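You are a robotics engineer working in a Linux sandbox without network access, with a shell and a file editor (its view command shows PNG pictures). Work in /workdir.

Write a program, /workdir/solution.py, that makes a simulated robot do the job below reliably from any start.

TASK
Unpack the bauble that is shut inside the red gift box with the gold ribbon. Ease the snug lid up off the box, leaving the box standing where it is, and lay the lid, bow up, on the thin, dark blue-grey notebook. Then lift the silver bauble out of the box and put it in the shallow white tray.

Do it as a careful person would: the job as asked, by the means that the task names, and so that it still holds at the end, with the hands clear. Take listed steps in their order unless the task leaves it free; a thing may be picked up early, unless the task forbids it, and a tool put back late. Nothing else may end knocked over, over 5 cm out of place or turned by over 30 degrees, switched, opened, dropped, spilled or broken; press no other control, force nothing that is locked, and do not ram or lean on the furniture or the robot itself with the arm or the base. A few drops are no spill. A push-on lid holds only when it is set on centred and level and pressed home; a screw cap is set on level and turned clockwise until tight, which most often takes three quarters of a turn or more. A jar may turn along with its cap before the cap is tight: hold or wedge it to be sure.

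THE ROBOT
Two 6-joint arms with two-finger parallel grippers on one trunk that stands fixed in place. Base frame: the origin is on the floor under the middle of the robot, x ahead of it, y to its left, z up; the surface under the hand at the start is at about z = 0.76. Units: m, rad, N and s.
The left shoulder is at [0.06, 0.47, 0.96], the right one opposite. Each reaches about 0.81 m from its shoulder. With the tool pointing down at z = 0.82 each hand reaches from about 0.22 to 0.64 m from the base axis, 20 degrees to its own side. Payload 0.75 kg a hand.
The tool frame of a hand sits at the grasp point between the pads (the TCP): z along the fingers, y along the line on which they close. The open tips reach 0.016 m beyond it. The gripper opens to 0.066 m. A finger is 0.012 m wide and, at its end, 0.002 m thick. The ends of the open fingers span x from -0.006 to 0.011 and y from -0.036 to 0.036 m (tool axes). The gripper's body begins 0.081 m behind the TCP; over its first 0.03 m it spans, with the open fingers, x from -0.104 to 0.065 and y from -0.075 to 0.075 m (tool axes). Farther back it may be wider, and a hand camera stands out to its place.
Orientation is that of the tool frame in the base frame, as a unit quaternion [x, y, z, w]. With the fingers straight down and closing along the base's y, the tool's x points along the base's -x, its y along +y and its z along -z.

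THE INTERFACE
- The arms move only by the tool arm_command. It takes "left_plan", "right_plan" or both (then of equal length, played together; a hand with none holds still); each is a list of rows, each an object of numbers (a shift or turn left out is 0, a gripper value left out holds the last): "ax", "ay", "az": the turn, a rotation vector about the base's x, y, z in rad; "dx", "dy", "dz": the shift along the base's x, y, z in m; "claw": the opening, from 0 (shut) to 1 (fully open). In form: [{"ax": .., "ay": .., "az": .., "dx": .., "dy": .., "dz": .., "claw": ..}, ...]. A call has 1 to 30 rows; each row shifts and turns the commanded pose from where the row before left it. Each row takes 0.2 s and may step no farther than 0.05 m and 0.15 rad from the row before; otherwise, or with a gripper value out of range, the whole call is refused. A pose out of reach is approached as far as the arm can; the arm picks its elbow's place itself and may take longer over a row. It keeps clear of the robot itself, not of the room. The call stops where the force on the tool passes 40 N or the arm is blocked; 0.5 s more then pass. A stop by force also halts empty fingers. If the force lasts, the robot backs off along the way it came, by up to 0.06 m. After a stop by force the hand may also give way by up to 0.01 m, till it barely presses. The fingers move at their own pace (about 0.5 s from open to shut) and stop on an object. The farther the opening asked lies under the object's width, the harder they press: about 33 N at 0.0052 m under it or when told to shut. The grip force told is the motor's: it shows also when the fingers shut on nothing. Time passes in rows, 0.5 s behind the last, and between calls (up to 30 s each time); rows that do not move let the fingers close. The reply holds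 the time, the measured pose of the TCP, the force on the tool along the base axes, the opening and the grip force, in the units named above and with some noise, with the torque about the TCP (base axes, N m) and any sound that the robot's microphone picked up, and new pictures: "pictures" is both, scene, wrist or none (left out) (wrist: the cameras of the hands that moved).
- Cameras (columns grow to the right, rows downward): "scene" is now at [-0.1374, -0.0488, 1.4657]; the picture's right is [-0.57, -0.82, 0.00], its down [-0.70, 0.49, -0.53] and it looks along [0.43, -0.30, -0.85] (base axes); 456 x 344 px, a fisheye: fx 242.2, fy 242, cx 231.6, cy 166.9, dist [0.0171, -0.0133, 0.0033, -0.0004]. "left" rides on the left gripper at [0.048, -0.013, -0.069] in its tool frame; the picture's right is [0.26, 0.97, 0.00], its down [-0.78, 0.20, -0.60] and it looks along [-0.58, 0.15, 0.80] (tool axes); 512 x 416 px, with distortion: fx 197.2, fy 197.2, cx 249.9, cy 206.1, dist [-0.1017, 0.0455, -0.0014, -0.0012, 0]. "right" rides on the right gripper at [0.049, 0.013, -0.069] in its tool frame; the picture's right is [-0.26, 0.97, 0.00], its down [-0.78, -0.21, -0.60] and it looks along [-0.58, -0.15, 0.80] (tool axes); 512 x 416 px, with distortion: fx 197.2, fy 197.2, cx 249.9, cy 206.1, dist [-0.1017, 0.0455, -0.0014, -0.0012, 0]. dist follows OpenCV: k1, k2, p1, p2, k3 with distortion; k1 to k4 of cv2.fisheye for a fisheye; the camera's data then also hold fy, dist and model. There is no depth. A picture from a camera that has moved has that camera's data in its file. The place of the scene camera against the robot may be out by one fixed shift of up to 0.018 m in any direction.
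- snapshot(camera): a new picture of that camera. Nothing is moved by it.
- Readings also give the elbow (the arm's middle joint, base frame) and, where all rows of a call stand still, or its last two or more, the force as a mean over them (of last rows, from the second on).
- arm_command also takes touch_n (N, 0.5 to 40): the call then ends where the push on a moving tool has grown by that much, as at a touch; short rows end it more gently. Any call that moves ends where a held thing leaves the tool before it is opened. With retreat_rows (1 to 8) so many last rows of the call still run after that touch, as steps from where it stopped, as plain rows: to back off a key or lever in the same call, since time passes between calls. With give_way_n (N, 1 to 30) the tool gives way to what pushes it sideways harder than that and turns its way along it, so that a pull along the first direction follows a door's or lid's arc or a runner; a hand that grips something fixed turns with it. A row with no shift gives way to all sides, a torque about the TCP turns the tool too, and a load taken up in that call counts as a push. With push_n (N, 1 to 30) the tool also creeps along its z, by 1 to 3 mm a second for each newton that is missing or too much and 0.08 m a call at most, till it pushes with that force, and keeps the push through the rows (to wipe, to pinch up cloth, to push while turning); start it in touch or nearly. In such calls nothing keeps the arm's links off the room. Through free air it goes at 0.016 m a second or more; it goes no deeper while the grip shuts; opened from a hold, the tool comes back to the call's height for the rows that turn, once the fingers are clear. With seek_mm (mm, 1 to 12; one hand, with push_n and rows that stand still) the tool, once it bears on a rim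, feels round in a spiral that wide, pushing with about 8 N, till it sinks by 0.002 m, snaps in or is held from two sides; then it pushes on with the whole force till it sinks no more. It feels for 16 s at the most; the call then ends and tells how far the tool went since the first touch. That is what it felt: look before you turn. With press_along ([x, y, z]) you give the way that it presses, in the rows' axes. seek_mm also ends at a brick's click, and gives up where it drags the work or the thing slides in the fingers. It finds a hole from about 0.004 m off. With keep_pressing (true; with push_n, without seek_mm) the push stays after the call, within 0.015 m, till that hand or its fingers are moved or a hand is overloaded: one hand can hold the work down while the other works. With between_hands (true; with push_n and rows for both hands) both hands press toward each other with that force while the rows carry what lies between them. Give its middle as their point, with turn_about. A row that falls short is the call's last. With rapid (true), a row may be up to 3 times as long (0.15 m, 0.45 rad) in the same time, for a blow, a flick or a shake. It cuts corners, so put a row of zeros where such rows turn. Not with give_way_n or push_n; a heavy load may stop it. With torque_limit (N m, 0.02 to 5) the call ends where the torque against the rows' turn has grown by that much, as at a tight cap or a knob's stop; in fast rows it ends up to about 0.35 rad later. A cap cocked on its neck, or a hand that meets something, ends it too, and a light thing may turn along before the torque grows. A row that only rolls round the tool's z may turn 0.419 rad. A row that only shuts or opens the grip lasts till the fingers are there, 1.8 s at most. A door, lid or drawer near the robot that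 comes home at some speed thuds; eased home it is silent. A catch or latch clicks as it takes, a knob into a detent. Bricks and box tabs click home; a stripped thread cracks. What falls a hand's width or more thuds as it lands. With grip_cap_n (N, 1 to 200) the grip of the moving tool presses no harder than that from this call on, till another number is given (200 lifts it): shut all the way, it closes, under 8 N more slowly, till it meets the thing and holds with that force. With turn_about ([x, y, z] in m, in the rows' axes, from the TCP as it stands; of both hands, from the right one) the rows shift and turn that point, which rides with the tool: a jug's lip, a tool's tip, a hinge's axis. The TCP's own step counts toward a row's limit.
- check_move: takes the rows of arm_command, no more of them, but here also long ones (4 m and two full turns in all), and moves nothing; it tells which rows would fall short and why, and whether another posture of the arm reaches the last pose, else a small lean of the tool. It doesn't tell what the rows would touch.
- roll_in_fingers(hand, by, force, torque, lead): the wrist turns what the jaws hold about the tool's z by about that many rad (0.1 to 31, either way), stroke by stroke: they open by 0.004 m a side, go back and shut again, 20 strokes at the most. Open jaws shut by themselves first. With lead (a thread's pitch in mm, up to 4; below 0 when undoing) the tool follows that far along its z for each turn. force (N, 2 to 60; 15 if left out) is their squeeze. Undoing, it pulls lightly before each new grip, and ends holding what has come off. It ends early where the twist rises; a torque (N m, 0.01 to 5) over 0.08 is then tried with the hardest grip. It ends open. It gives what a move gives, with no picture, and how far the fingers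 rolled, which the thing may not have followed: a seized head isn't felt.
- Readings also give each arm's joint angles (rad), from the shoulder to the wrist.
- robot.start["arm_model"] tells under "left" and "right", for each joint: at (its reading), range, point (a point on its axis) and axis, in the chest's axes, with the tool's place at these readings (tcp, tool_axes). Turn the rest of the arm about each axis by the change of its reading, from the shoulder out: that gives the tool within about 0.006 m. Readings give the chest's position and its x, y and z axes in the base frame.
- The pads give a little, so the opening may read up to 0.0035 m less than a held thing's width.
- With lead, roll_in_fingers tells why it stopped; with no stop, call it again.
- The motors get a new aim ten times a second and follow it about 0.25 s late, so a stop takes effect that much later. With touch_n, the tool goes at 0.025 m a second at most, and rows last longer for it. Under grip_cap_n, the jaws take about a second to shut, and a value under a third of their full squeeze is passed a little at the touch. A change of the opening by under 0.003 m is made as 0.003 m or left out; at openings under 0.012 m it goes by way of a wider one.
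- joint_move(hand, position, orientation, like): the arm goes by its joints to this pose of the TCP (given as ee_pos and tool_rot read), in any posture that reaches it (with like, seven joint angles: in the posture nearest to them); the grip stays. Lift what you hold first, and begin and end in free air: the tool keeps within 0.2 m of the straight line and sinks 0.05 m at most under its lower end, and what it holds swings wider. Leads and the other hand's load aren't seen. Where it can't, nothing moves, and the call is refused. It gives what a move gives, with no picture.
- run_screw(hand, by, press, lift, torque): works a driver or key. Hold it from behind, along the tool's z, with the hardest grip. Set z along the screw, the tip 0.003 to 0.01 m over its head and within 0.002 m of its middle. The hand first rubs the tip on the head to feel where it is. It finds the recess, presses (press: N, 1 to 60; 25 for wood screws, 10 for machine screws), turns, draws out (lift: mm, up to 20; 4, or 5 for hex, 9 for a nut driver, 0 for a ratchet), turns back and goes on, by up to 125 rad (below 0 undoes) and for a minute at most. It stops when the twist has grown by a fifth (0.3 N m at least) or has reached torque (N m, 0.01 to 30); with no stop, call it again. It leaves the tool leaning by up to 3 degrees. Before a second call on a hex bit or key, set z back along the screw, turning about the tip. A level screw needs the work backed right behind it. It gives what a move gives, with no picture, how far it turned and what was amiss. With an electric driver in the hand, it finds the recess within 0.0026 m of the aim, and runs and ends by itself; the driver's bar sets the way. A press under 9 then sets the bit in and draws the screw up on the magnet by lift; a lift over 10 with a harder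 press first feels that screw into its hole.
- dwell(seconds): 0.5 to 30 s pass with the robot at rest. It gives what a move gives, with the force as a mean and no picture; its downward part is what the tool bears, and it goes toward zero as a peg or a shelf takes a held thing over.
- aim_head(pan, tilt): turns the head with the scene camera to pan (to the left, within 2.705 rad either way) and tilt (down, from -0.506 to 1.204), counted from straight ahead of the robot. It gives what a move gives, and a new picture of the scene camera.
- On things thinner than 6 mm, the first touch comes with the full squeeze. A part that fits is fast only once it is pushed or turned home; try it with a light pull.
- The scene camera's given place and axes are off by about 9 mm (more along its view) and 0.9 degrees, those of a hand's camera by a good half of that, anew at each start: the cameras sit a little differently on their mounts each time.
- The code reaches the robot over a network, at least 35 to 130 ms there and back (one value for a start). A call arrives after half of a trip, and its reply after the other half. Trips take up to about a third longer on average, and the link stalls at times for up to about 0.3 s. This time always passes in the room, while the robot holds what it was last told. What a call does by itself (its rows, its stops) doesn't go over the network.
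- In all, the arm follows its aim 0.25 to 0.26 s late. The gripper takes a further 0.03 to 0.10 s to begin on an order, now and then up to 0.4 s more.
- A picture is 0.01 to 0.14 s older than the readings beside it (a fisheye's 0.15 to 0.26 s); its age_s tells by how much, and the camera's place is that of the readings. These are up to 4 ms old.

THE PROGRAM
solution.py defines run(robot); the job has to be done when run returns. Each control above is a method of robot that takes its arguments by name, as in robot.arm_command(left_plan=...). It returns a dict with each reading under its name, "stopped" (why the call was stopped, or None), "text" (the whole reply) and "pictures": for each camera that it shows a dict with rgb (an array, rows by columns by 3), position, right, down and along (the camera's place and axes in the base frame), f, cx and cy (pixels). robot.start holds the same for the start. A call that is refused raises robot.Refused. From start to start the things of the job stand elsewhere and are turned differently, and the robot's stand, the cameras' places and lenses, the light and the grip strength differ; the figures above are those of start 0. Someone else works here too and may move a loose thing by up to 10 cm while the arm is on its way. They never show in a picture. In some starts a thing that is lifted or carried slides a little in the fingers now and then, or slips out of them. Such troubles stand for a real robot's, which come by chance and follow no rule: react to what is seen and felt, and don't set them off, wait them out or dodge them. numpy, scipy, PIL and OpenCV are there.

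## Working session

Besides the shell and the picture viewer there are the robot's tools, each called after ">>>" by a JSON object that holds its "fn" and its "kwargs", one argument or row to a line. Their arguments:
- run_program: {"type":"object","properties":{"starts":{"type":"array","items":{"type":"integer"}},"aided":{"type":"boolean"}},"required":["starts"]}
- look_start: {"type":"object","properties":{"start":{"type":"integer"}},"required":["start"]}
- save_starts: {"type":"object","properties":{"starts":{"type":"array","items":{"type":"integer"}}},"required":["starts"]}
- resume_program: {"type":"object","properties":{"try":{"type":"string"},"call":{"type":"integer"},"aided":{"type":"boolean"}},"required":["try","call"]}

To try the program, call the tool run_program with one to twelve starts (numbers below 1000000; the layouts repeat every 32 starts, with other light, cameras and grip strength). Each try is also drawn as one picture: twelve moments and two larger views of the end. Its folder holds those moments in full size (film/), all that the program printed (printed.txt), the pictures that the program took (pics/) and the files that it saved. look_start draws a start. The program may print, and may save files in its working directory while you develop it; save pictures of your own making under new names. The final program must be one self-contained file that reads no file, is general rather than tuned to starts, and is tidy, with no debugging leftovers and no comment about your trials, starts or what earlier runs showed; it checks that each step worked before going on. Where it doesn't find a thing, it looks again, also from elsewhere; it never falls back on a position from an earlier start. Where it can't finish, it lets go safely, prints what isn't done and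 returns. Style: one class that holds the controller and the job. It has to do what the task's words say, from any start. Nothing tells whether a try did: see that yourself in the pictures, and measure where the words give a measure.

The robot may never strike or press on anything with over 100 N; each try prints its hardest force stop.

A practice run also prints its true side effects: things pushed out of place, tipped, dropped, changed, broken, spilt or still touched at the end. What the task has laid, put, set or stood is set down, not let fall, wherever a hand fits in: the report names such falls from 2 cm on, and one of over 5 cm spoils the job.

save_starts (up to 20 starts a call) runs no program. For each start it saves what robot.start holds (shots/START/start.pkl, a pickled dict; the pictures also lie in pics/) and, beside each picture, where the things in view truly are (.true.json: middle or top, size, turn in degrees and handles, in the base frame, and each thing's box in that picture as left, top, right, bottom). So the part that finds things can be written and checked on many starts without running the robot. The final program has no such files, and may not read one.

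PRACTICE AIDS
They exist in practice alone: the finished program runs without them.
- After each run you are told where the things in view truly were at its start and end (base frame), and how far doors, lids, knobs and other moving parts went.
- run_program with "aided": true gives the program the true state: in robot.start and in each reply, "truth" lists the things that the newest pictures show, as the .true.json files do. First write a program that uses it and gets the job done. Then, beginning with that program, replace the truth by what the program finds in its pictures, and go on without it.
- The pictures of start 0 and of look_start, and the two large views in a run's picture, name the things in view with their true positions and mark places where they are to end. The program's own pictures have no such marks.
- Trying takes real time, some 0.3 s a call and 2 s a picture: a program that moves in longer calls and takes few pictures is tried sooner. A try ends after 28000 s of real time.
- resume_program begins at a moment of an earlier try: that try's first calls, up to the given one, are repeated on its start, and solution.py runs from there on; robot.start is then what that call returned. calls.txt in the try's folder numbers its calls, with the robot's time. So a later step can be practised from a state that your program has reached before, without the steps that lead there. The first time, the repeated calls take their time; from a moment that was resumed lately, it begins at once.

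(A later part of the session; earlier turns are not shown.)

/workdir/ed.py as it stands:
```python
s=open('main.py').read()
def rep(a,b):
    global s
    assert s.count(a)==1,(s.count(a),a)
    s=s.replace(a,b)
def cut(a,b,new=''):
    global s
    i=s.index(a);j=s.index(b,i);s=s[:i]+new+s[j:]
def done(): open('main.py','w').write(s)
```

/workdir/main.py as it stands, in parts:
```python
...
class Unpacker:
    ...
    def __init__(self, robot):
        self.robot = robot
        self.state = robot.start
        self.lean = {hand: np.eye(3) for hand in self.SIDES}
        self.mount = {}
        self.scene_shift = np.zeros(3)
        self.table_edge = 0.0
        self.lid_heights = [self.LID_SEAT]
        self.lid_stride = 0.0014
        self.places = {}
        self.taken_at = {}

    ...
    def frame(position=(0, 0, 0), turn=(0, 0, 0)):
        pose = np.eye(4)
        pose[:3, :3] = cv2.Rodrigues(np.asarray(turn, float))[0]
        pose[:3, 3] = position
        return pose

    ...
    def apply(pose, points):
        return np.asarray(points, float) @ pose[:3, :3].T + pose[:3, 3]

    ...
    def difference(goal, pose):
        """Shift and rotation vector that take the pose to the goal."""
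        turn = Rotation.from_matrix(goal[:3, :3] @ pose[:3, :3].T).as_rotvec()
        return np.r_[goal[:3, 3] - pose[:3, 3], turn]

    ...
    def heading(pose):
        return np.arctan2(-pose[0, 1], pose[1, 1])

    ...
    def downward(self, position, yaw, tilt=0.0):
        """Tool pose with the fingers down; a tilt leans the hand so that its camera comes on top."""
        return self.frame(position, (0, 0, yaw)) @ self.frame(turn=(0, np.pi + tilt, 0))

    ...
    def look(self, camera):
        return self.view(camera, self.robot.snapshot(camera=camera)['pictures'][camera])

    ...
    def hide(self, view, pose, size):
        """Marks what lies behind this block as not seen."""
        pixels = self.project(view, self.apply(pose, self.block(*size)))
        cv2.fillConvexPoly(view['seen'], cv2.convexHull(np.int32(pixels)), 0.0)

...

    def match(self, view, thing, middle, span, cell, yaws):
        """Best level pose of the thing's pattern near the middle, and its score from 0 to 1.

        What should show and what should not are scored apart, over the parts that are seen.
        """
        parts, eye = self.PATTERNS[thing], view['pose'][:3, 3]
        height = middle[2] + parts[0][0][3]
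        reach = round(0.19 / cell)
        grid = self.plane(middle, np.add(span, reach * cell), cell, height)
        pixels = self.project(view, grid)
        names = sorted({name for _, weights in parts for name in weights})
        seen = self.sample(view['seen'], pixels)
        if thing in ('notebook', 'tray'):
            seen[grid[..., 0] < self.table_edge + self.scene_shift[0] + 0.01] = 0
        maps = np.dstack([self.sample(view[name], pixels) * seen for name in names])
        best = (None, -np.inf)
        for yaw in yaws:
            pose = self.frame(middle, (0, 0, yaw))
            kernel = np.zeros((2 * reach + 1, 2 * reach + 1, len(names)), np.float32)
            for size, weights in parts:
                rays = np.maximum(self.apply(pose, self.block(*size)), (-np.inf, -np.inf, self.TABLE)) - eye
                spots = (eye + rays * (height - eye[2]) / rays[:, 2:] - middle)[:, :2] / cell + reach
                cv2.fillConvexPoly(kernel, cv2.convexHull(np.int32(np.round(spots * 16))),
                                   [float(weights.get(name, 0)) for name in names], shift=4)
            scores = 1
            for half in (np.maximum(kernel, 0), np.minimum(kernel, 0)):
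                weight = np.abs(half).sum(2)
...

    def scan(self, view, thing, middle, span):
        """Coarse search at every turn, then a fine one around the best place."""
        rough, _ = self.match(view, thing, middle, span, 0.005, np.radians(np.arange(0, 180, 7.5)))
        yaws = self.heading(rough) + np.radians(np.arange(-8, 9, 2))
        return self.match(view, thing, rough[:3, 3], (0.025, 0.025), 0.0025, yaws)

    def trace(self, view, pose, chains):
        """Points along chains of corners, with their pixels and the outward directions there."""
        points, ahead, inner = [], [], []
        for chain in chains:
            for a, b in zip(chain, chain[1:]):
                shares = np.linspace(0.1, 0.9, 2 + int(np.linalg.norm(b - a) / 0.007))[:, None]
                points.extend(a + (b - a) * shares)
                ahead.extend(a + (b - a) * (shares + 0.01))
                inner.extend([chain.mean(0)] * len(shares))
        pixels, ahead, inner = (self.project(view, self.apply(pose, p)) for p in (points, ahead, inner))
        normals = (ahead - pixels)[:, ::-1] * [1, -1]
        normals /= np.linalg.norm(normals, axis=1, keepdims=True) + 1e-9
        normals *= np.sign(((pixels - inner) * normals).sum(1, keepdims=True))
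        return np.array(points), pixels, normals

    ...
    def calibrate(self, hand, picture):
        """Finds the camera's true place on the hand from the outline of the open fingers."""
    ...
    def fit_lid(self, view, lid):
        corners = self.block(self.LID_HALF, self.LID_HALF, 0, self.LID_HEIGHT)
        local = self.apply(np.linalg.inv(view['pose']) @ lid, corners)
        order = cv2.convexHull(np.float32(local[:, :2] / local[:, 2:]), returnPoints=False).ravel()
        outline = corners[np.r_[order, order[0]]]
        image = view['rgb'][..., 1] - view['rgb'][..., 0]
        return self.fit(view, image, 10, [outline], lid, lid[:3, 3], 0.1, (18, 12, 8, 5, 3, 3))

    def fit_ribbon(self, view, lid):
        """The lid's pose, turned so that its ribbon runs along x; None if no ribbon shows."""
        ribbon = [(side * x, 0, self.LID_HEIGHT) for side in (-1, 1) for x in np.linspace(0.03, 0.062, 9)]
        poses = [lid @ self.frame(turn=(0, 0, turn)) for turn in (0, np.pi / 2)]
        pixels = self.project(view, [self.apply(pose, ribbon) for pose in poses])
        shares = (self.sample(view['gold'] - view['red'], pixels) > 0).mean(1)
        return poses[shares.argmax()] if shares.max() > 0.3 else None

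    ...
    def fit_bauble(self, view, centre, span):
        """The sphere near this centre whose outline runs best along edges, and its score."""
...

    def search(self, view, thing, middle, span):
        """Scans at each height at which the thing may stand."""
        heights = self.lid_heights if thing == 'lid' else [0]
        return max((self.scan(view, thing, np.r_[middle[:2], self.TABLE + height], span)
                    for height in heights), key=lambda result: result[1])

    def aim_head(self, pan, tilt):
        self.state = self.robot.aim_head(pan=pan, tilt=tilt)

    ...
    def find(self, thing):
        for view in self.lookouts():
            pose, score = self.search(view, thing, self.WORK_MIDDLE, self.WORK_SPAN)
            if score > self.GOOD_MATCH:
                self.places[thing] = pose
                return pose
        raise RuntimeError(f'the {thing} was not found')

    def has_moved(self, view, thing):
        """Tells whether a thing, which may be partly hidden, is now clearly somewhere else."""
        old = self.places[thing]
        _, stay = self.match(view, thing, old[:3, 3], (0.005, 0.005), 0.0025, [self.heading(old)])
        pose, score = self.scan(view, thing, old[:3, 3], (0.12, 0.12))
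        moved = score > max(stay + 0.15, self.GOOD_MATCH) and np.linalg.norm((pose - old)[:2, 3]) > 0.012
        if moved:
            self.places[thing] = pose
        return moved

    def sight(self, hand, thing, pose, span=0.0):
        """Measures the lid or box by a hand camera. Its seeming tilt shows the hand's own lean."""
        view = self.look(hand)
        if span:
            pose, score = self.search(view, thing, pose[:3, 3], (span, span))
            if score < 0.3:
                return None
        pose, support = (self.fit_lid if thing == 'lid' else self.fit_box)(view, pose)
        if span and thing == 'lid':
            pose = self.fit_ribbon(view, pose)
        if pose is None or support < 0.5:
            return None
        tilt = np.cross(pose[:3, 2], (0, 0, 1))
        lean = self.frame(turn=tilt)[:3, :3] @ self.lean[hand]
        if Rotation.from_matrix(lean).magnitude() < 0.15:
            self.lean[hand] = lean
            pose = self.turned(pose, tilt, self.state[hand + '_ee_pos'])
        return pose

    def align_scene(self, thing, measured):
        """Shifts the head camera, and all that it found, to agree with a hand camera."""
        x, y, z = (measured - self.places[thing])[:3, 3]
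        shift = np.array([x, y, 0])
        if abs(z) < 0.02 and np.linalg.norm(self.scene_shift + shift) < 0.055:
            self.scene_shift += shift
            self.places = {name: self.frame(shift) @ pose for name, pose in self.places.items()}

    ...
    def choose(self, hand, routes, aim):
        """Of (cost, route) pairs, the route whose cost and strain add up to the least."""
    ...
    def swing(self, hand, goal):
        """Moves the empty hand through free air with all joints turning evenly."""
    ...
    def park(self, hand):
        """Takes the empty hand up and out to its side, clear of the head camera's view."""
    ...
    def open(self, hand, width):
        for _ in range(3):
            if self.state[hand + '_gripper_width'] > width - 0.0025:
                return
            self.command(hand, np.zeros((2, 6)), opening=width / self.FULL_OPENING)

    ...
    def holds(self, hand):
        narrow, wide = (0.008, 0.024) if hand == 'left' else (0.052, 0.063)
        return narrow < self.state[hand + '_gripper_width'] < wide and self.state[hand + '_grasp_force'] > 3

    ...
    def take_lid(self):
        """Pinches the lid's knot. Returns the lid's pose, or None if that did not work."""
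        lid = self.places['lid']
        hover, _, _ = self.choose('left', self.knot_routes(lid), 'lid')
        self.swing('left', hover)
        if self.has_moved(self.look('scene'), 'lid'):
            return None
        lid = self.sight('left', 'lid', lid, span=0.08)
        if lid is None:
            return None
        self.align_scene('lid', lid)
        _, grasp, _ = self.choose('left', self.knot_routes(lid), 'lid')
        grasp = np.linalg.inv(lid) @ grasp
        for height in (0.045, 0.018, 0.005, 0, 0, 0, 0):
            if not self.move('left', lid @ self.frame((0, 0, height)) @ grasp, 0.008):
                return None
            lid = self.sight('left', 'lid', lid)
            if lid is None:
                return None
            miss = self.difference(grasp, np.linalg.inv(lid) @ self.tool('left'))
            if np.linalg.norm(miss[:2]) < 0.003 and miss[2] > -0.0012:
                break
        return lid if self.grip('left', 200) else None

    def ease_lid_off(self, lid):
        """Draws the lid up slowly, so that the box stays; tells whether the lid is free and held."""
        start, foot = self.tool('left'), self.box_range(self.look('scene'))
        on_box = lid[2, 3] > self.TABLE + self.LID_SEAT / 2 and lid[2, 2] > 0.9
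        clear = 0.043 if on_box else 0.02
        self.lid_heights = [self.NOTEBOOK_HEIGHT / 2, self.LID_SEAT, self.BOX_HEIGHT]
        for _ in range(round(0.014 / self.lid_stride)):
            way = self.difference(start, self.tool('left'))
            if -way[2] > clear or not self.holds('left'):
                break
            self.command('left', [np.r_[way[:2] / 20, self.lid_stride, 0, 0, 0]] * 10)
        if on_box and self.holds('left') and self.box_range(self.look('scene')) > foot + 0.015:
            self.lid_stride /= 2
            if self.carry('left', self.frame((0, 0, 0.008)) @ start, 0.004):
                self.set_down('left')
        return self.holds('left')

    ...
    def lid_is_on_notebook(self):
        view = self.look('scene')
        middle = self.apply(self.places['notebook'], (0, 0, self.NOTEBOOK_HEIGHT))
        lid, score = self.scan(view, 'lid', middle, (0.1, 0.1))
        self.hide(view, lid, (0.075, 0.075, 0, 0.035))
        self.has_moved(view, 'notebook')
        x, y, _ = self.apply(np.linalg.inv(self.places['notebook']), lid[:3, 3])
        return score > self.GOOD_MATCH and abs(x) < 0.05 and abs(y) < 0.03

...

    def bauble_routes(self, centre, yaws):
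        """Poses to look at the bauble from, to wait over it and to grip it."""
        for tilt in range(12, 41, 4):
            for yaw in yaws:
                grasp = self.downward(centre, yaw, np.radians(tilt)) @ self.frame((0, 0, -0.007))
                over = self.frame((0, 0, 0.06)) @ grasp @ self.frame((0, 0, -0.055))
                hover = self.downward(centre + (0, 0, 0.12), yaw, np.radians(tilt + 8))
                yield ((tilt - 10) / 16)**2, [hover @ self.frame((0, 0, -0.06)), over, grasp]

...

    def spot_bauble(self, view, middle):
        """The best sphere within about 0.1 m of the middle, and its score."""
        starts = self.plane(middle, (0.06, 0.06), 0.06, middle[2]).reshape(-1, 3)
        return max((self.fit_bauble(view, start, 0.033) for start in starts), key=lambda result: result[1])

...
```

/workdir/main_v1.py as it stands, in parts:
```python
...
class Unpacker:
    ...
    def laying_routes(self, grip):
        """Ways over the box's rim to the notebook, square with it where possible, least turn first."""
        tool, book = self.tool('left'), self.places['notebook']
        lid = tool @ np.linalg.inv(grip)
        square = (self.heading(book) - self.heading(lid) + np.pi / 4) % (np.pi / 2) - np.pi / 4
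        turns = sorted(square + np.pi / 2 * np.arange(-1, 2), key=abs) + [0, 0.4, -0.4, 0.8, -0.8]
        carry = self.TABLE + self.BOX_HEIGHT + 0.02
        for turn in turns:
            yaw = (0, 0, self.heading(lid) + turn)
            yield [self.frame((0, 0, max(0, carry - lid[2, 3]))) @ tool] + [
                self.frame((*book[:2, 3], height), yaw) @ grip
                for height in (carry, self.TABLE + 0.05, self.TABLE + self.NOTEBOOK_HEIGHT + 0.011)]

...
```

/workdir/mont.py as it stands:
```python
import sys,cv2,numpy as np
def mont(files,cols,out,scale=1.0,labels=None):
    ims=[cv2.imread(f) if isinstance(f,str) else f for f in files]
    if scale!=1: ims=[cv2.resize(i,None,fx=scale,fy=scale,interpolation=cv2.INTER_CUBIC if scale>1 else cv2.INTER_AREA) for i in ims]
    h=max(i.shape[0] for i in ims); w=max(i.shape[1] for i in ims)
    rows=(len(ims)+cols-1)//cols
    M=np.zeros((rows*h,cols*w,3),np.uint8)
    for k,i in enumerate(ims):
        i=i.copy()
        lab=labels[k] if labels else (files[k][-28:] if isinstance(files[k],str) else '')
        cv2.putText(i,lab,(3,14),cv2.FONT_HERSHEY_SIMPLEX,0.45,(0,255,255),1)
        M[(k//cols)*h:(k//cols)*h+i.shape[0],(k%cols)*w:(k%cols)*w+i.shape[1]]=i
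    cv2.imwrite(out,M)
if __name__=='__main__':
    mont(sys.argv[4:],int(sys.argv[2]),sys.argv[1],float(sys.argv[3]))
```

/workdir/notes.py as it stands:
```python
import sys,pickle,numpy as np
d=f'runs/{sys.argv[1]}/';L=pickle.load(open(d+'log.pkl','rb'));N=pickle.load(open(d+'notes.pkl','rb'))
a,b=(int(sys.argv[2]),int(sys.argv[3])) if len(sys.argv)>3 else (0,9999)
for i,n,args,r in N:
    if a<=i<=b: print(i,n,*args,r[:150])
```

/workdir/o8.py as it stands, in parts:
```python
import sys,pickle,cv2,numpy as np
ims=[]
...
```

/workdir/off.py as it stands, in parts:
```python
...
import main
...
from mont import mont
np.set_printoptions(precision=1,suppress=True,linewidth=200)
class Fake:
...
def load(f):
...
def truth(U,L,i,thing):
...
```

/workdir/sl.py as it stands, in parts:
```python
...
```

>>> {"fn": "run_program", "kwargs": {
  "starts": [64,66,68,69,70,71],
  "aided": true
}}

```text
start 64: the program ran to its end; ended at 141 s after 110 calls; force stops 0; side effects: none; picture: runs/017_start64/film.png
truly, at the start (base frame, m): box lid middle [0.335, -0.17, 0.857], turned -90.0 degrees; notebook middle [0.326, 0.091, 0.766], turned 173.0 degrees; weighing tray top [0.334, -0.524, 0.764], turned 62.0 degrees; gift box middle [0.335, -0.17, 0.808], turned -90.0 degrees; weighing tray middle [0.334, -0.524, 0.77], turned 62.0 degrees; wooden oval middle [0.475, -0.41, 0.761], turned -80.0 degrees; wooden oval middle [0.53, -0.405, 0.761], turned -40.0 degrees
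truly, at the end (base frame, m): box lid middle [0.328, 0.115, 0.798], turned -103.0 degrees; notebook middle [0.326, 0.091, 0.766], turned 173.0 degrees; bauble middle [0.328, -0.524, 0.794], turned -46.0 degrees; weighing tray top [0.329, -0.527, 0.764], turned 63.0 degrees; weighing tray middle [0.329, -0.527, 0.77], turned 63.0 degrees; wooden oval middle [0.475, -0.41, 0.761], turned -80.0 degrees; wooden umbrella middle [0.516, -0.541, 0.761], turned -82.0 degrees; wooden oval middle [0.53, -0.405, 0.761], turned -40.0 degrees; gift box middle [0.338, -0.168, 0.808], turned -94.0 degrees; wooden raindrop middle [0.635, -0.45, 0.761], turned -50.0 degrees; wooden raindrop middle [0.645, -0.52, 0.761], turned -15.0 degrees; art brush middle [0.61, 0.545, 0.765], turned 2.0 degrees; wooden raindrop middle [0.64, -0.59, 0.761], turned 10.0 degrees
slip left f=0.17 call 35
slip right f=0.59 call 75
Done: the lid lies on the notebook and the bauble in the tray.

start 66: the program ran to its end; ended at 176 s after 115 calls; force stops 0; side effects: gift box was pushed out of place; gift box lid was dropped, not set down; bauble was dragged, not carried; box lid was let fall 11 cm into its place; picture: runs/017_start66/film.png
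truly, at the start (base frame, m): box lid middle [0.41, -0.07, 0.857], turned -90.0 degrees; notebook middle [0.321, 0.17, 0.766], turned 118.0 degrees; weighing tray top [0.345, -0.394, 0.764], turned 180.0 degrees; gift box middle [0.41, -0.07, 0.808], turned -90.0 degrees; weighing tray middle [0.345, -0.394, 0.77], turned 180.0 degrees; wooden oval middle [0.55, -0.31, 0.761], turned -80.0 degrees
truly, at the end (base frame, m): box lid middle [0.476, 0.026, 0.786], turned 91.0 degrees; notebook middle [0.321, 0.17, 0.766], turned 118.0 degrees; bauble middle [0.403, -0.164, 0.794], turned -93.0 degrees; weighing tray top [0.345, -0.394, 0.764], turned 180.0 degrees; weighing tray middle [0.345, -0.394, 0.77], turned 180.0 degrees; gift box middle [0.403, -0.165, 0.808], turned -93.0 degrees; wooden umbrella middle [0.591, -0.441, 0.761], turned -82.0 degrees; wooden oval middle [0.55, -0.31, 0.761], turned -80.0 degrees; wooden oval middle [0.605, -0.305, 0.761], turned -40.0 degrees; sanding block middle [0.58, -0.68, 0.775], turned -20.0 degrees
slip left f=0.25 call 35
Not done, as the lid was not found: the lid is not on the notebook and the bauble is not in the tray.

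start 68: the program ran to its end; ended at 80 s after 54 calls; force stops 0; side effects: gift box lid was dropped, not set down; box lid was let fall 9 cm into its place; picture: runs/017_start68/film.png
truly, at the start (base frame, m): box lid middle [0.315, -0.07, 0.857], turned -90.0 degrees; notebook middle [0.345, 0.234, 0.766], turned -11.0 degrees; weighing tray top [0.342, -0.437, 0.764], turned -91.0 degrees; wooden oval middle [0.455, -0.31, 0.761], turned -80.0 degrees; gift box middle [0.315, -0.07, 0.808], turned -90.0 degrees; weighing tray middle [0.342, -0.437, 0.77], turned -91.0 degrees; wooden oval middle [0.51, -0.305, 0.761], turned -40.0 degrees; wooden umbrella middle [0.496, -0.441, 0.761], turned -82.0 degrees; wooden raindrop middle [0.615, -0.35, 0.761], turned -50.0 degrees; wooden raindrop middle [0.625, -0.42, 0.761], turned -15.0 degrees; wooden raindrop middle [0.62, -0.49, 0.761], turned 10.0 degrees
truly, at the end (base frame, m): box lid middle [0.346, 0.056, 0.828], turned -102.0 degrees; notebook middle [0.345, 0.234, 0.766], turned -11.0 degrees; bauble middle [0.315, -0.068, 0.794], turned -92.0 degrees; weighing tray top [0.342, -0.437, 0.764], turned -91.0 degrees; weighing tray middle [0.342, -0.437, 0.77], turned -91.0 degrees; wooden umbrella middle [0.496, -0.441, 0.761], turned -82.0 degrees; wooden oval middle [0.455, -0.31, 0.761], turned -80.0 degrees; wooden oval middle [0.51, -0.305, 0.761], turned -40.0 degrees; sanding block middle [0.485, -0.68, 0.775], turned -20.0 degrees; wooden raindrop middle [0.625, -0.42, 0.761], turned -15.0 degrees; wooden raindrop middle [0.62, -0.49, 0.761], turned 10.0 degrees; wooden raindrop middle [0.615, -0.35, 0.761], turned -50.0 degrees; wooden raindrop middle [0.635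, -0.58, 0.761], turned -28.0 degrees
slip left f=0.16 call 35
Not done, as the lid was not found: the lid is not on the notebook and the bauble is not in the tray.

start 69: the program ran to its end; ended at 181 s after 141 calls; force stops 0; side effects: none; picture: runs/017_start69/film.png
truly, at the start (base frame, m): box lid middle [0.48, -0.008, 0.857], turned -90.0 degrees; notebook middle [0.382, 0.199, 0.766], turned 77.0 degrees; weighing tray top [0.398, -0.229, 0.764], turned 76.0 degrees; weighing tray middle [0.398, -0.229, 0.77], turned 76.0 degrees; gift box middle [0.48, -0.008, 0.808], turned -90.0 degrees
truly, at the end (base frame, m): box lid middle [0.397, 0.185, 0.798], turned -105.0 degrees; notebook middle [0.382, 0.199, 0.766], turned 77.0 degrees; bauble middle [0.392, -0.229, 0.794], turned 80.0 degrees; weighing tray top [0.398, -0.229, 0.764], turned 76.0 degrees; weighing tray middle [0.398, -0.229, 0.77], turned 76.0 degrees; wooden umbrella middle [0.661, -0.38, 0.761], turned -82.0 degrees
slip left f=0.67 call 35
slip right f=0.18 call 100
Done: the lid lies on the notebook and the bauble in the tray.

start 70: the program ran to its end; ended at 194 s after 148 calls; force stops 0; side effects: none; picture: runs/017_start70/film.png
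truly, at the start (base frame, m): box lid middle [0.316, -0.07, 0.857], turned -90.0 degrees; notebook middle [0.322, 0.193, 0.766], turned 135.0 degrees; weighing tray top [0.332, -0.287, 0.764], turned 79.0 degrees; gift box middle [0.316, -0.07, 0.808], turned -90.0 degrees; weighing tray middle [0.332, -0.287, 0.77], turned 79.0 degrees; wooden oval middle [0.456, -0.31, 0.761], turned -80.0 degrees; wooden oval middle [0.511, -0.305, 0.761], turned -40.0 degrees
truly, at the end (base frame, m): box lid middle [0.317, 0.173, 0.798], turned -140.0 degrees; notebook middle [0.322, 0.193, 0.766], turned 135.0 degrees; bauble middle [0.33, -0.299, 0.794], turned -101.0 degrees; weighing tray top [0.329, -0.293, 0.764], turned 80.0 degrees; weighing tray middle [0.329, -0.293, 0.77], turned 80.0 degrees; wooden umbrella middle [0.497, -0.441, 0.761], turned -82.0 degrees; wooden oval middle [0.456, -0.31, 0.761], turned -80.0 degrees; wooden oval middle [0.511, -0.305, 0.761], turned -40.0 degrees; sanding block middle [0.486, -0.68, 0.775], turned -20.0 degrees; wooden raindrop middle [0.621, -0.49, 0.761], turned 10.0 degrees; wooden raindrop middle [0.626, -0.42, 0.761], turned -15.0 degrees; wooden raindrop middle [0.616, -0.35, 0.761], turned -50.0 degrees; gift box middle [0.325, -0.108, 0.808], turned -98.0 degrees; wooden raindrop middle [0.636, -0.58, 0.761], turned -28.0 degrees
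truly, parts that move: sanding disc turns from 0 (shut) to 360 (open) degrees: 0 at the start, 0 to 0 on the way, 0 at the end; kitchen scale tare button slides from 0 (shut) to 2 (open) mm: -0 at the start, -0 to -0 on the way, -0 at the end
slip left f=0.60 call 35
slip right f=0.17 call 106
Done: the lid lies on the notebook and the bauble in the tray.

start 71: the program ran to its end; ended at 187 s after 148 calls; force stops 0; side effects: none; picture: runs/017_start71/film.png
truly, at the start (base frame, m): box lid middle [0.349, -0.07, 0.857], turned -90.0 degrees; notebook middle [0.387, 0.165, 0.766], turned 84.0 degrees; weighing tray top [0.369, -0.331, 0.764], turned 104.0 degrees; gift box middle [0.349, -0.07, 0.808], turned -90.0 degrees; weighing tray middle [0.369, -0.331, 0.77], turned 104.0 degrees; wooden oval middle [0.489, -0.31, 0.761], turned -80.0 degrees; wooden oval middle [0.544, -0.305, 0.761], turned -40.0 degrees
truly, at the end (base frame, m): box lid middle [0.384, 0.165, 0.798], turned -99.0 degrees; notebook middle [0.387, 0.165, 0.766], turned 84.0 degrees; bauble middle [0.366, -0.344, 0.794], turned 82.0 degrees; weighing tray top [0.369, -0.335, 0.764], turned 103.0 degrees; weighing tray middle [0.369, -0.335, 0.77], turned 103.0 degrees; wooden umbrella middle [0.53, -0.441, 0.761], turned -82.0 degrees; wooden oval middle [0.489, -0.31, 0.761], turned -80.0 degrees; wooden oval middle [0.544, -0.305, 0.761], turned -40.0 degrees; sanding block middle [0.519, -0.68, 0.775], turned -20.0 degrees; wooden raindrop middle [0.654, -0.49, 0.761], turned 10.0 degrees; wooden raindrop middle [0.659, -0.42, 0.761], turned -15.0 degrees; wooden raindrop middle [0.649, -0.35, 0.761], turned -50.0 degrees
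slip left f=0.60 call 35
slip right f=0.44 call 107
Done: the lid lies on the notebook and the bauble in the tray.
```

```bash
cd /workdir && python notes.py 017_start66 36 66 | grep -v '0.000)' | cut -c1-120; python sl.py 017_start66 40 62 left lid box | grep arm | cut -c1-120; python notes.py 017_start68 36 75 | grep  '766' | cut -c1-120
```

```text
39 scan lid (<428 18 766 h6 t0.0>,0.435)
42 scan lid (<428 20 766 h4 t0.0>,0.438)
42 scan lid (<412 25 831 h100 t0.0>,0.210)
45 scan lid (<432 15 766 h6 t0.0>,0.413)
48 scan lid (<422 20 766 h3 t0.0>,0.427)
51 scan lid (<402 10 766 h2 t0.0>,0.387)
51 scan lid (<412 -72 831 h3 t0.0>,0.549)
51 scan lid (<415 -70 857 h4 t0.0>,0.538)
54 scan lid (<412 42 766 h-2 t0.0>,0.449)
54 scan lid (<418 38 831 h179 t0.0>,0.593)
54 scan lid (<412 35 857 h176 t0.0>,0.517)
54 find lid <418 38 831 h179 t0.0>
54 choose left lid (<418 57 977 h89 t30.0>,<418 42 881 h89 t30.0>,<418 42 931 h89 t30.0>)
56 scan lid (<428 25 831 h4 t0.0>,0.307)
56 has_moved lid False
57 scan lid (<395 5 766 h165 t0.0>,0.314)
57 scan lid (<412 23 831 h3 t0.0>,0.454)
57 fit_lid (<415 -30 850 h-28 t77.8>,0.536)
57 sight left lid <415 -30 850 h98 t77.8>
57 choose left lid (<410 113 950 h-28 t74.8>,<411 18 861 h-28 t74.8>,<411 18 911 h-28 t74.8>)
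59 fit_lid (<414 -17 872 h81 t31.6>,0.226)
59 sight left lid None
59 take_lid None
62 scan lid (<428 18 766 h2 t0.0>,0.423)
65 scan lid (<428 20 766 h4 t0.0>,0.428)
49 arm_ t66 p[ 358  126 1062] Fz-5.7 w66.0 g0 |lid [413 26 829] -89 47 |box [411 -68 808] -92 0
51 arm_ t69 p[ 334  433 1059] Fz3.5 w66.0 g0 |lid [413 26 829] -89 47
52 arm_ t73 p[ 333  434 1059] Fz2.7 w66.0 g0 |lid [413 26 829] -89 47 |box [411 -68 808] -92 0
54 arm_ t76 p[ 333  434 1059] Fz1.8 w66.0 g0 |lid [413 26 829] -89 47
55 arm_ t81 p[413  62 976] Fz-1.7 w66.0 g0 |lid [413 26 829] -89 47 |box [411 -68 808] -92 0
58 arm_ t87 p[402  60 873] Fz6.4 w66.0 g0 |lid [413 26 829] -89 48 |box [411 -68 808] -92 0
60 arm_ t89 p[403  59 938] Fz-8.7 w66.0 g0 |lid [413 25 829] -90 48 |box [411 -68 808] -92 0
61 arm_ t94 p[ 337  435 1080] Fz4.5 w66.0 g0 |lid [413 25 829] -90 48
39 scan lid (<375 50 766 h96 t0.0>,0.299)
42 scan lid (<378 45 766 h94 t0.0>,0.335)
45 scan lid (<368 52 766 h96 t0.0>,0.275)
48 scan lid (<378 55 766 h92 t0.0>,0.288)
51 scan lid (<337 23 766 h88 t0.0>,0.367)
54 scan lid (<360 80 766 h165 t0.0>,0.409)
```

```bash
cd /workdir && python notes.py 017_start70 66 80 | grep -v '0.000)' | cut -c1-120; python sl.py 017_start70 64 84 left lid | grep arm | cut -c1-120|sed -n '1,4p;9,20p';  python sl.py 017_start70 107 132 right uble box | grep arm | cut -c1-130
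```

```text
74 set_down left True
74 lay_lid True
78 scan lid (<317 155 772 h133 t0.0>,0.759)
78 scan notebook (<319 172 760 h137 t0.0>,0.637)
78 has_moved notebook False
78 lid_is_on_notebook True
79 scan tray (<345 -310 760 h80 t0.0>,0.845)
79 find tray <345 -310 760 h80 t0.0>
80 scan box (<320 -95 760 h-6 t0.0>,0.722)
80 find box <320 -95 760 h-6 t0.0>
64 arm_ t84 p[323 179 834] Fz8.5 w15.4 g33 |lid [319 178 808] -135 6
65 arm_ t85 p[323 178 833] Fz9.4 w15.4 g33 |lid [319 177 807] -135 6
66 arm_ t86 p[324 178 832] Fz9.8 w15.4 g33 |lid [319 176 806] -135 5
67 arm_ t87 p[324 178 830] Fz9.1 w15.4 g33 |lid [319 176 804] -134 4
72 arm_ t92 p[324 177 825] Fz3.9 w15.4 g33 |lid [319 175 799] -134 1
73 arm_ t94 p[323 178 824] Fz3.1 w37.3 g0 |lid [317 173 798] -140 0
74 arm_ t97 p[317 182 869] Fz-9.8 w37.3 g0 |lid [317 173 798] -140 0
75 arm_ t100 p[320 180 959] Fz-10.0 w37.3 g0 |lid [317 173 798] -140 0
76 arm_ t102 p[ 336  435 1072] Fz4.8 w37.3 g0 |lid [317 173 798] -140 0
77 arm_ t103 p[ 334  436 1072] Fz5.9 w66.0 g0 |lid [317 173 798] -140 0
82 arm_ t108 p[ 333  436 1072] Fz4.1 w66.0 g0 |lid [317 173 798] -140 0
107 arm_ t137 p[ 332 -107  921] Fz-1.1 w66.0 g0 |ble [328 -109 794] -95 4 |box [315 -76 808] -95 0
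108 arm_ t141 p[ 334 -437 1073] Fz4.5 w66.0 g0 |ble [328 -109 794] -95 4
111 arm_ t146 p[ 611 -646  962] Fz-2.8 w66.0 g0 |ble [328 -109 794] -95 4
113 arm_ t152 p[328 -86 960] Fz1.6 w66.0 g0 |ble [328 -109 794] -95 4 |box [315 -76 808] -95 0
117 arm_ t156 p[ 317 -124  907] Fz-0.5 w66.0 g0 |ble [328 -109 794] -95 4 |box [315 -76 808] -95 0
119 arm_ t158 p[ 324 -114  869] Fz5.7 w66.0 g0 |ble [328 -109 794] -95 4 |box [315 -76 808] -95 0
121 arm_ t160 p[ 322 -110  824] Fz5.8 w66.0 g0 |ble [332 -115 794] -94 4 |box [319 -82 808] -95 0
123 arm_ t162 p[ 326 -112  807] Fz4.9 w66.0 g0 |ble [329 -123 794] -94 18 |box [326 -94 809] -95 0
125 arm_ t163 p[ 328 -117  800] Fz6.2 w66.0 g0 |ble [331 -127 794] -95 19 |box [329 -98 808] -97 0
126 arm_ t165 p[ 328 -118  799] Fz5.5 w58.2 g13 |ble [330 -128 794] -96 20 |box [329 -99 808] -97 0
127 arm_ t169 p[ 322 -134  912] Fz-9.9 w58.2 g13 |ble [322 -143 907] -94 19 |box [325 -108 808] -98 0
128 arm_ t170 p[ 322 -134  913] Fz-9.8 w58.2 g13 |ble [322 -144 908] -94 19 |box [325 -108 808] -98 0
130 arm_ t173 p[ 338 -286  924] Fz-2.1 w58.2 g13 |ble [338 -293 918] -95 21 |box [325 -108 808] -98 0
132 arm_ t175 p[ 335 -293  851] Fz6.7 w58.2 g12 |ble [336 -301 845] -96 22 |box [325 -108 808] -98 0
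```

```bash
cd /workdir && cat > e4.py <<'EOF'
from ed import *
rep("        self.lid_heights = [self.LID_SEAT]\n","")
rep('''    def match(self, view, thing, middle, span, cell, yaws):
        """Best level pose of the thing's pattern near the middle, and its score from 0 to 1.
''','''    def match(self, view, thing, stance, span, cell, turns):
        """Best pose of the thing's pattern, shifted and turned from the stance, and its score (0 to 1).
''')
rep("        parts, eye = self.PATTERNS[thing], view['pose'][:3, 3]\n","        parts, eye, middle = self.PATTERNS[thing], view['pose'][:3, 3], stance[:3, 3]\n")
rep('''        for yaw in yaws:
            pose = self.frame(middle, (0, 0, yaw))
''','''        for turn in turns:
            pose = stance @ self.frame(turn=(0, 0, np.radians(turn)))
''')
cut('    def scan(self','    def trace(self','''    def scan(self, view, thing, stance, span):
        """Coarse search at every turn, then a fine one around the best place."""
        rough, _ = self.match(view, thing, stance, span, 0.005, np.arange(-90, 90, 7.5))
        return self.match(view, thing, rough, (0.025, 0.025), 0.0025, range(-8, 9, 2))

''')
cut('    def search(self','    def aim_head','''    def stances(self, thing):
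        """Heights and tilts in which the thing may stand; a lid that was lifted may lean on the box."""
        if thing != 'lid':
            return [(0, (0, 0, 0))]
        if 'left' not in self.taken_at:
            return [(self.LID_SEAT, (0, 0, 0))]
        level = [(height, (0, 0, 0)) for height in (self.NOTEBOOK_HEIGHT / 2, self.LID_SEAT, self.BOX_HEIGHT)]
        return level + [(0.05, (0.8 * np.cos(a), 0.8 * np.sin(a), 0)) for a in np.arange(12) * np.pi / 6]

    def search(self, view, thing, middle, span):
        return max((self.scan(view, thing, self.frame((*middle[:2], self.TABLE + height), tilt), span)
                    for height, tilt in self.stances(thing)), key=lambda result: result[1])

''')
rep('''self.match(view, thing, old[:3, 3], (0.005, 0.005), 0.0025, [self.heading(old)])
        pose, score = self.scan(view, thing, old[:3, 3], (0.12, 0.12))''','''self.match(view, thing, old, (0.005, 0.005), 0.0025, [0])
        pose, score = self.scan(view, thing, old, (0.12, 0.12))''')
rep("        if pose is None or support < 0.5:","        if pose is None or support < (0.62 if span else 0.5):")
rep("        self.lid_heights = [self.NOTEBOOK_HEIGHT / 2, self.LID_SEAT, self.BOX_HEIGHT]\n","")
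rep("        self.align_scene('lid', lid)\n","        if 'left' not in self.taken_at:\n            self.align_scene('lid', lid)\n")
rep('''        middle = self.apply(self.places['notebook'], (0, 0, self.NOTEBOOK_HEIGHT))
        lid, score = self.scan(view, 'lid', middle, (0.1, 0.1))
''','''        cover = self.places['notebook'] @ self.frame((0, 0, self.NOTEBOOK_HEIGHT))
        lid, score = self.scan(view, 'lid', cover, (0.1, 0.1))
''')
cut('    def bauble_routes','    def spot_bauble','''    def bauble_routes(self, centre, headings):
        """Poses to look at the bauble from, to wait over it and to grip it, for (cost, yaw) pairs."""
        for tilt in range(12, 41, 4):
            for cost, yaw in headings:
                grasp = self.downward(centre, yaw, np.radians(tilt)) @ self.frame((0, 0, -0.007))
                over = self.frame((0, 0, 0.06)) @ grasp @ self.frame((0, 0, -0.055))
                hover = self.downward(centre + (0, 0, 0.12), yaw, np.radians(tilt + 8))
                yield cost + ((tilt - 10) / 16)**2, [hover @ self.frame((0, 0, -0.06)), over, grasp]

    def bauble_route(self, centre, headings):
        return self.choose('right', self.bauble_routes(centre, headings), 'bauble')

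    def wall_headings(self, box, offset):
        """Headings square with the box, which cost the more the nearer the fingers come to its walls."""
        yaws = self.heading(box) + np.pi / 2 * np.arange(4)
        across = np.abs(offset[1] * np.cos(yaws) - offset[0] * np.sin(yaws))
        along = offset[0] * np.cos(yaws) + offset[1] * np.sin(yaws)
        crowding = np.maximum(across - 0.006, 0) + np.maximum(along - 0.012, 0)
        return list(zip((crowding / 0.012)**2, yaws))

    def bauble_in_box(self):
        """Looks into the box from above. Returns the route to the bauble and its centre, or None."""
        offset, height = np.zeros(3), np.array([0, 0, self.FLOOR_HEIGHT + self.RADIUS])
        for _ in range(self.ATTEMPTS):
            box = self.places['box']
            hover, _, _ = self.bauble_route(box[:3, 3] + height + offset, self.wall_headings(box, offset))
            self.swing('right', hover)
            if self.has_moved(self.look('scene'), 'box'):
                continue
            box = self.sight('right', 'box', box, span=0.06)
            if box is None:
                self.park('right')
                self.find('box')
                continue
            self.align_scene('box', box)
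            centre, score = self.fit_bauble(self.look('right'), box[:3, 3] + height, 0.036)
            if score < self.GOOD_OUTLINE:
                return None
            if not offset.any():
                offset[:2] = (centre - box[:3, 3])[:2]
            route = self.bauble_route(centre, self.wall_headings(box, offset))
            if np.linalg.norm(self.difference(route[0], hover)[3:]) < 0.6:
                return route, centre
        raise RuntimeError('the box could not be made out from above')

    def changed_spot(self, before):
        """Where something of the bauble's size has turned up around the way from the box to the tray."""
        view = self.look('scene')
        change = view['rgb'] * np.median(before['rgb']) / np.median(view['rgb']) - before['rgb']
        view['new'] = np.clip((np.abs(change).max(2) - 14) / 8, -1, 1).astype(np.float32)
        view['seen'] *= before['seen']
        self.hide(view, self.places['box'], (0.07, 0.07, 0, self.BOX_HEIGHT))
        midway = self.frame((self.places['box'] + self.places['tray'])[:3, 3] / 2)
        spot, score = self.match(view, 'bauble', midway, (0.22, 0.32), 0.004, [0])
        return spot if score > 0.4 else None

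    def bauble_near(self, spot):
        """Looks for a bauble that got away. Returns the route to it and its centre, or None."""
        if spot is None:
            return None
        centre = spot[:3, 3] + (0, 0, self.RADIUS)
        x, y, _ = centre - self.places['box'][:3, 3]
        turns = np.arange(-60, 61, 30) if np.hypot(x, y) < 0.19 else np.arange(-180, 180, 30)
        hover, _, _ = self.bauble_route(centre, [(0, yaw) for yaw in np.arctan2(y, x) + np.radians(turns)])
        self.swing('right', hover)
        centre, score = self.spot_bauble(self.look('right'), centre)
        return (self.bauble_route(centre, [(0, self.heading(hover))]), centre) if score > 0.35 else None

''')
done()
EOF
python e4.py; cat > o10.py <<'EOF'
from off import *
def tl(p): return np.degrees(np.arccos(min(1,p[2,2]))),np.degrees(np.arctan2(p[1,2],p[0,2]))
for d,a in (('016_start64',35),('016_start66',36),('017_start66',37),('017_start68',37),('017_start64',37),('017_start69',37),('017_start70',37),('016_start72',38),('016_start65',37)):
    L,U=load(f'runs/{d}/log.pkl');U.state=L[1][2] if 'left_ee_pos' in L[1][2] else U.state
    n=0
    for i,(nm,k,o) in enumerate(L):
        if 'left_ee_pos' in o: U.state=o
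        if nm!='snapshot': continue
        (c,p),=o['pictures'].items()
        if c!='scene' and c not in U.mount: U.calibrate(c,p)
        if i<a or n>=(4 if d!='016_start64' else 7) or U.holds('left'): continue
        if c=='scene' and n>0 and n<4 and d not in ('016_start66',): 
            if L[i-1][0]=='aim_head': continue
        n+=1;U.taken_at={'left':0};t0=time.time();v=U.view(c,p)
        T=[t for j in range(i,0,-1) for t in L[j][2].get('truth',[]) if t['name']=='box lid' and 'centre' in t][0]
        pose,sc=U.search(v,'lid',U.WORK_MIDDLE,U.WORK_SPAN) if c=='scene' or U.state[c+'_ee_pos'][2]>1.03 else U.search(v,'lid',T['centre'],(.08,.08))
        s=f"{d} {i} {c[0]} true {np.array(T['centre'])*1000} t{T['tilt']} | sc {sc:.2f} c{U.apply(pose,(0,0,.026))*1000} t%.0f/%.0f {time.time()-t0:.1f}s"%tl(pose)
        if c!='scene':
            f,sup=U.fit_lid(v,pose);s+=f" | fit {sup:.2f} c{U.apply(f,(0,0,.026))*1000} t%.0f/%.0f"%tl(f)+f" rib {U.fit_ribbon(v,f) is not None}"
        print(s)
EOF
sed -i 's/precision=1/precision=0/' off.py; python o10.py
```

```text
016_start64 38 s true [319. -52. 828.] t45 | sc 0.56 c[313. -59. 828.] t46/120 4.2s
016_start64 49 l true [319. -52. 828.] t45 | sc 0.75 c[328. -60. 792.] t0/0 4.2s | fit 0.61 c[327. -39. 810.] t43/105 rib True
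016_start64 52 s true [319. -52. 828.] t45 | sc 0.58 c[386. -48. 828.] t46/30 4.1s
016_start64 53 l true [319. -52. 828.] t45 | sc 0.68 c[316. -51. 828.] t46/90 2.5s | fit 0.79 c[317. -52. 825.] t44/104 rib True
016_start64 55 l true [319. -52. 828.] t45 | sc 0.85 c[312. -61. 828.] t46/90 2.3s | fit 0.69 c[310. -61. 829.] t46/97 rib True
016_start64 57 l true [319. -52. 828.] t45 | sc 0.83 c[314. -58. 828.] t46/90 2.4s | fit 0.70 c[310. -60. 828.] t46/96 rib True
016_start64 59 l true [319. -52. 828.] t45 | sc 0.83 c[314. -58. 828.] t46/90 2.4s | fit 0.69 c[311. -60. 828.] t46/96 rib True
016_start66 39 s true [331.  30. 836.] t39 | sc 0.72 c[334.  32. 828.] t46/180 4.0s
016_start66 41 s true [331.  30. 836.] t39 | sc 0.71 c[336.  32. 828.] t46/180 4.1s
016_start66 42 l true [331.  30. 836.] t39 | sc 0.59 c[322.  24. 828.] t46/150 2.4s | fit 0.81 c[329.  24. 841.] t38/136 rib True
016_start66 44 l true [331.  30. 836.] t39 | sc 0.73 c[337.  22. 828.] t46/150 2.4s | fit 0.65 c[337.  28. 842.] t38/132 rib True
017_start66 39 s true [413.  26. 829.] t47 | sc 0.48 c[410.  29. 828.] t46/90 4.2s
017_start66 50 l true [413.  26. 829.] t47 | sc 0.74 c[405.  19. 828.] t46/90 4.2s | fit 0.82 c[406.  19. 832.] t49/90 rib True
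017_start66 53 r true [413.  26. 829.] t47 | sc 0.59 c[418.  38. 857.] t0/0 4.1s | fit 0.76 c[415.  22. 823.] t47/90 rib True
017_start66 56 s true [413.  26. 829.] t47 | sc 0.49 c[410.  29. 828.] t46/90 4.0s
017_start68 39 s true [346.  56. 828.] t45 | sc 0.37 c[320.  61. 828.] t46/90 3.9s
017_start68 50 l true [346.  56. 828.] t45 | sc 0.68 c[337.  51. 828.] t46/60 3.9s | fit 0.89 c[339.  51. 831.] t47/77 rib True
017_start68 53 r true [346.  56. 828.] t45 | sc 0.51 c[362.  75. 857.] t0/0 3.8s | fit 0.72 c[353.  46. 821.] t58/74 rib True
017_start64 51 s true [328. 115. 798.] t0 | sc 0.82 c[332. 108. 792.] t0/0 3.9s
017_start64 52 s true [328. 115. 798.] t0 | sc 0.82 c[332. 108. 792.] t0/0 3.8s
017_start64 53 s true [328. 115. 798.] t0 | sc 0.82 c[332. 108. 792.] t0/0 3.8s
017_start64 54 s true [328. 115. 798.] t0 | sc 0.82 c[332. 108. 792.] t0/0 4.0s
017_start69 39 s true [438. 132. 795.] t6 | sc 0.74 c[428. 135. 792.] t0/0 3.9s
017_start69 41 s true [438. 132. 795.] t6 | sc 0.74 c[428. 135. 792.] t0/0 3.9s
017_start69 42 l true [438. 132. 795.] t6 | sc 0.64 c[436. 130. 792.] t0/0 2.3s | fit 0.85 c[439. 129. 797.] t8/-17 rib True
017_start69 44 l true [438. 132. 795.] t6 | sc 0.55 c[436. 130. 792.] t0/0 2.3s | fit 0.63 c[439. 130. 796.] t7/-13 rib True
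017_start70 39 s true [328.  82. 794.] t5 | sc 0.73 c[325.  92. 792.] t0/0 3.9s
017_start70 41 s true [328.  82. 794.] t5 | sc 0.75 c[325.  92. 792.] t0/0 3.9s
017_start70 42 l true [328.  82. 794.] t5 | sc 0.74 c[323.  80. 792.] t0/0 2.3s | fit 0.88 c[325.  78. 799.] t4/-71 rib True
017_start70 44 l true [328.  82. 794.] t5 | sc 0.71 c[328.  84. 792.] t0/0 2.3s | fit 0.74 c[329.  82. 796.] t4/-74 rib True
016_start72 40 s true [453. 186. 798.] t180 | sc 0.80 c[526. 210. 828.] t46/-0 4.0s
016_start72 51 l true [453. 186. 798.] t180 | sc 0.65 c[501. 188. 828.] t46/-0 4.1s | fit 0.38 c[505. 198. 777.] t48/9 rib False
016_start72 54 r true [453. 186. 798.] t180 | sc 0.16 c[438. 175. 792.] t0/0 4.1s | fit 0.02 c[438. 176. 793.] t1/111 rib False
016_start65 38 s true [353. 239. 798.] t0 | sc 0.80 c[352. 238. 792.] t0/0 4.1s
016_start65 40 s true [353. 239. 798.] t0 | sc 0.80 c[352. 238. 792.] t0/0 3.8s
016_start65 41 l true [353. 239. 798.] t0 | sc 0.77 c[346. 236. 792.] t0/0 2.3s | fit 0.87 c[347. 235. 803.] t3/-11 rib True
016_start65 43 l true [353. 239. 798.] t0 | sc 0.76 c[348. 239. 792.] t0/0 2.3s | fit 0.77 c[351. 236. 801.] t3/10 rib True
```

```bash
cd /workdir && cat > o11.py <<'EOF'
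from off import *
for d in sorted(glob.glob('runs/014*'))[::2]+sorted(glob.glob('runs/013*')):
    L,U=load(d+'/log.pkl');s=d[-2:]
    for i,(nm,k,o) in enumerate(L[:12]):
        if 'left_ee_pos' in o: U.state=o
        if nm!='snapshot': continue
        (c,p),=o['pictures'].items()
        if c!='scene' and c not in U.mount: U.calibrate(c,p);continue
        if i not in (8,11): continue
        U.taken_at={'left':0};v=U.view(c,p);T=truth(U,L,i,'lid')
        mid,span=(U.WORK_MIDDLE,U.WORK_SPAN) if c=='scene' else (T[:3,3],(.08,.08))
        sc=[U.scan(v,'lid',U.frame((*mid[:2],U.TABLE+h),t),span)[1] for h,t in U.stances('lid')]
        s+=f' {c[0]} table {sc[0]:.2f} seat {sc[1]:.2f} rim {sc[2]:.2f} lean {max(sc[3:]):.2f} |'
    print(s)
EOF
python o11.py; (cat main.py dev.py hook.py; echo "_FAULTS=['left','right'];_RANGE=(0.1,0.5)") > solution.py
```

```text
50 s table 0.55 seat 0.80 rim 0.68 lean 0.57 | l table 0.17 seat 0.86 rim 0.60 lean 0.57 |
53 s table 0.59 seat 0.82 rim 0.70 lean 0.63 | l table 0.11 seat 0.75 rim 0.44 lean 0.46 |
55 s table 0.60 seat 0.82 rim 0.70 lean 0.64 | l table 0.16 seat 0.83 rim 0.55 lean 0.56 |
57 s table 0.61 seat 0.81 rim 0.69 lean 0.63 | l table 0.23 seat 0.75 rim 0.41 lean 0.50 |
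59 s table 0.59 seat 0.84 rim 0.71 lean 0.61 | l table 0.16 seat 0.76 rim 0.46 lean 0.49 |
61 s table 0.62 seat 0.76 rim 0.62 lean 0.62 | l table 0.22 seat 0.81 rim 0.47 lean 0.54 |
42 s table 0.55 seat 0.54 rim 0.38 lean 0.50 |
47 s table 0.69 seat 0.74 rim 0.59 lean 0.63 | l table 0.17 seat 0.80 rim 0.66 lean 0.60 |
52 s table 0.63 seat 0.82 rim 0.68 lean 0.61 | l table 0.22 seat 0.76 rim 0.38 lean 0.49 |
```

```bash
cd /workdir && python - <<'EOF'
import glob,pickle
out={}
for d in sorted(glob.glob('runs/01[3-7]*')):
    N=pickle.load(open(d+'/notes.pkl','rb'));seen=set()
    for i,n,a,r in N:
        if n=='scan' and a[0] not in seen:
            seen.add(a[0]);out.setdefault(a[0],[]).append((float(r.rstrip(')').split(',')[-1]),d[5:]))
for k,v in out.items(): print(k,sorted(v)[:5])
EOF
python notes.py 013_start42 7 16 | cut -c1-100; python o8.py 013_start42:8 013_start42:10 015_start106:8 >/dev/null
```

```text
notebook [(0.847, '014_start58'), (0.862, '015_start106'), (0.865, '013_start52'), (0.866, '017_start69'), (0.875, '014_start60')]
lid [(0.545, '013_start42'), (0.598, '015_start96'), (0.665, '014_start58'), (0.704, '015_start103'), (0.707, '017_start70')]
tray [(0.561, '015_start96'), (0.618, '014_start50'), (0.737, '014_start51'), (0.776, '015_start100'), (0.79, '017_start64')]
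box [(0.635, '014_start51'), (0.663, '015_start96'), (0.677, '013_start42'), (0.685, '015_start106'), (0.696, '016_start84')]
7 scan notebook (<348 182 760 h47 t0.0>,0.899)
7 find notebook <348 182 760 h47 t0.0>
8 scan lid (<368 -70 831 h-0 t0.0>,0.545)
10 scan lid (<362 -65 831 h-0 t0.0>,0.629)
10 find lid <362 -65 831 h-0 t0.0>
10 choose left lid (<362 -46 977 h90 t30.0>,<362 -61 881 h90 t30.0>,<362 -61 931 h90 t30.0>)
12 scan lid (<370 -68 831 h-2 t0.0>,0.652)
12 has_moved lid False
13 scan lid (<382 -75 831 h2 t0.0>,0.727)
13 fit_lid (<382 -74 824 h-0 t2.3>,0.893)
13 sight left lid <379 -79 825 h-0 t0.0>
13 choose left lid (<379 -59 971 h90 t30.0>,<379 -74 875 h90 t30.0>,<379 -74 925 h90 t30.0>)
15 fit_lid (<379 -79 825 h-0 t0.1>,0.750)
15 sight left lid <379 -79 825 h-0 t0.0>
```

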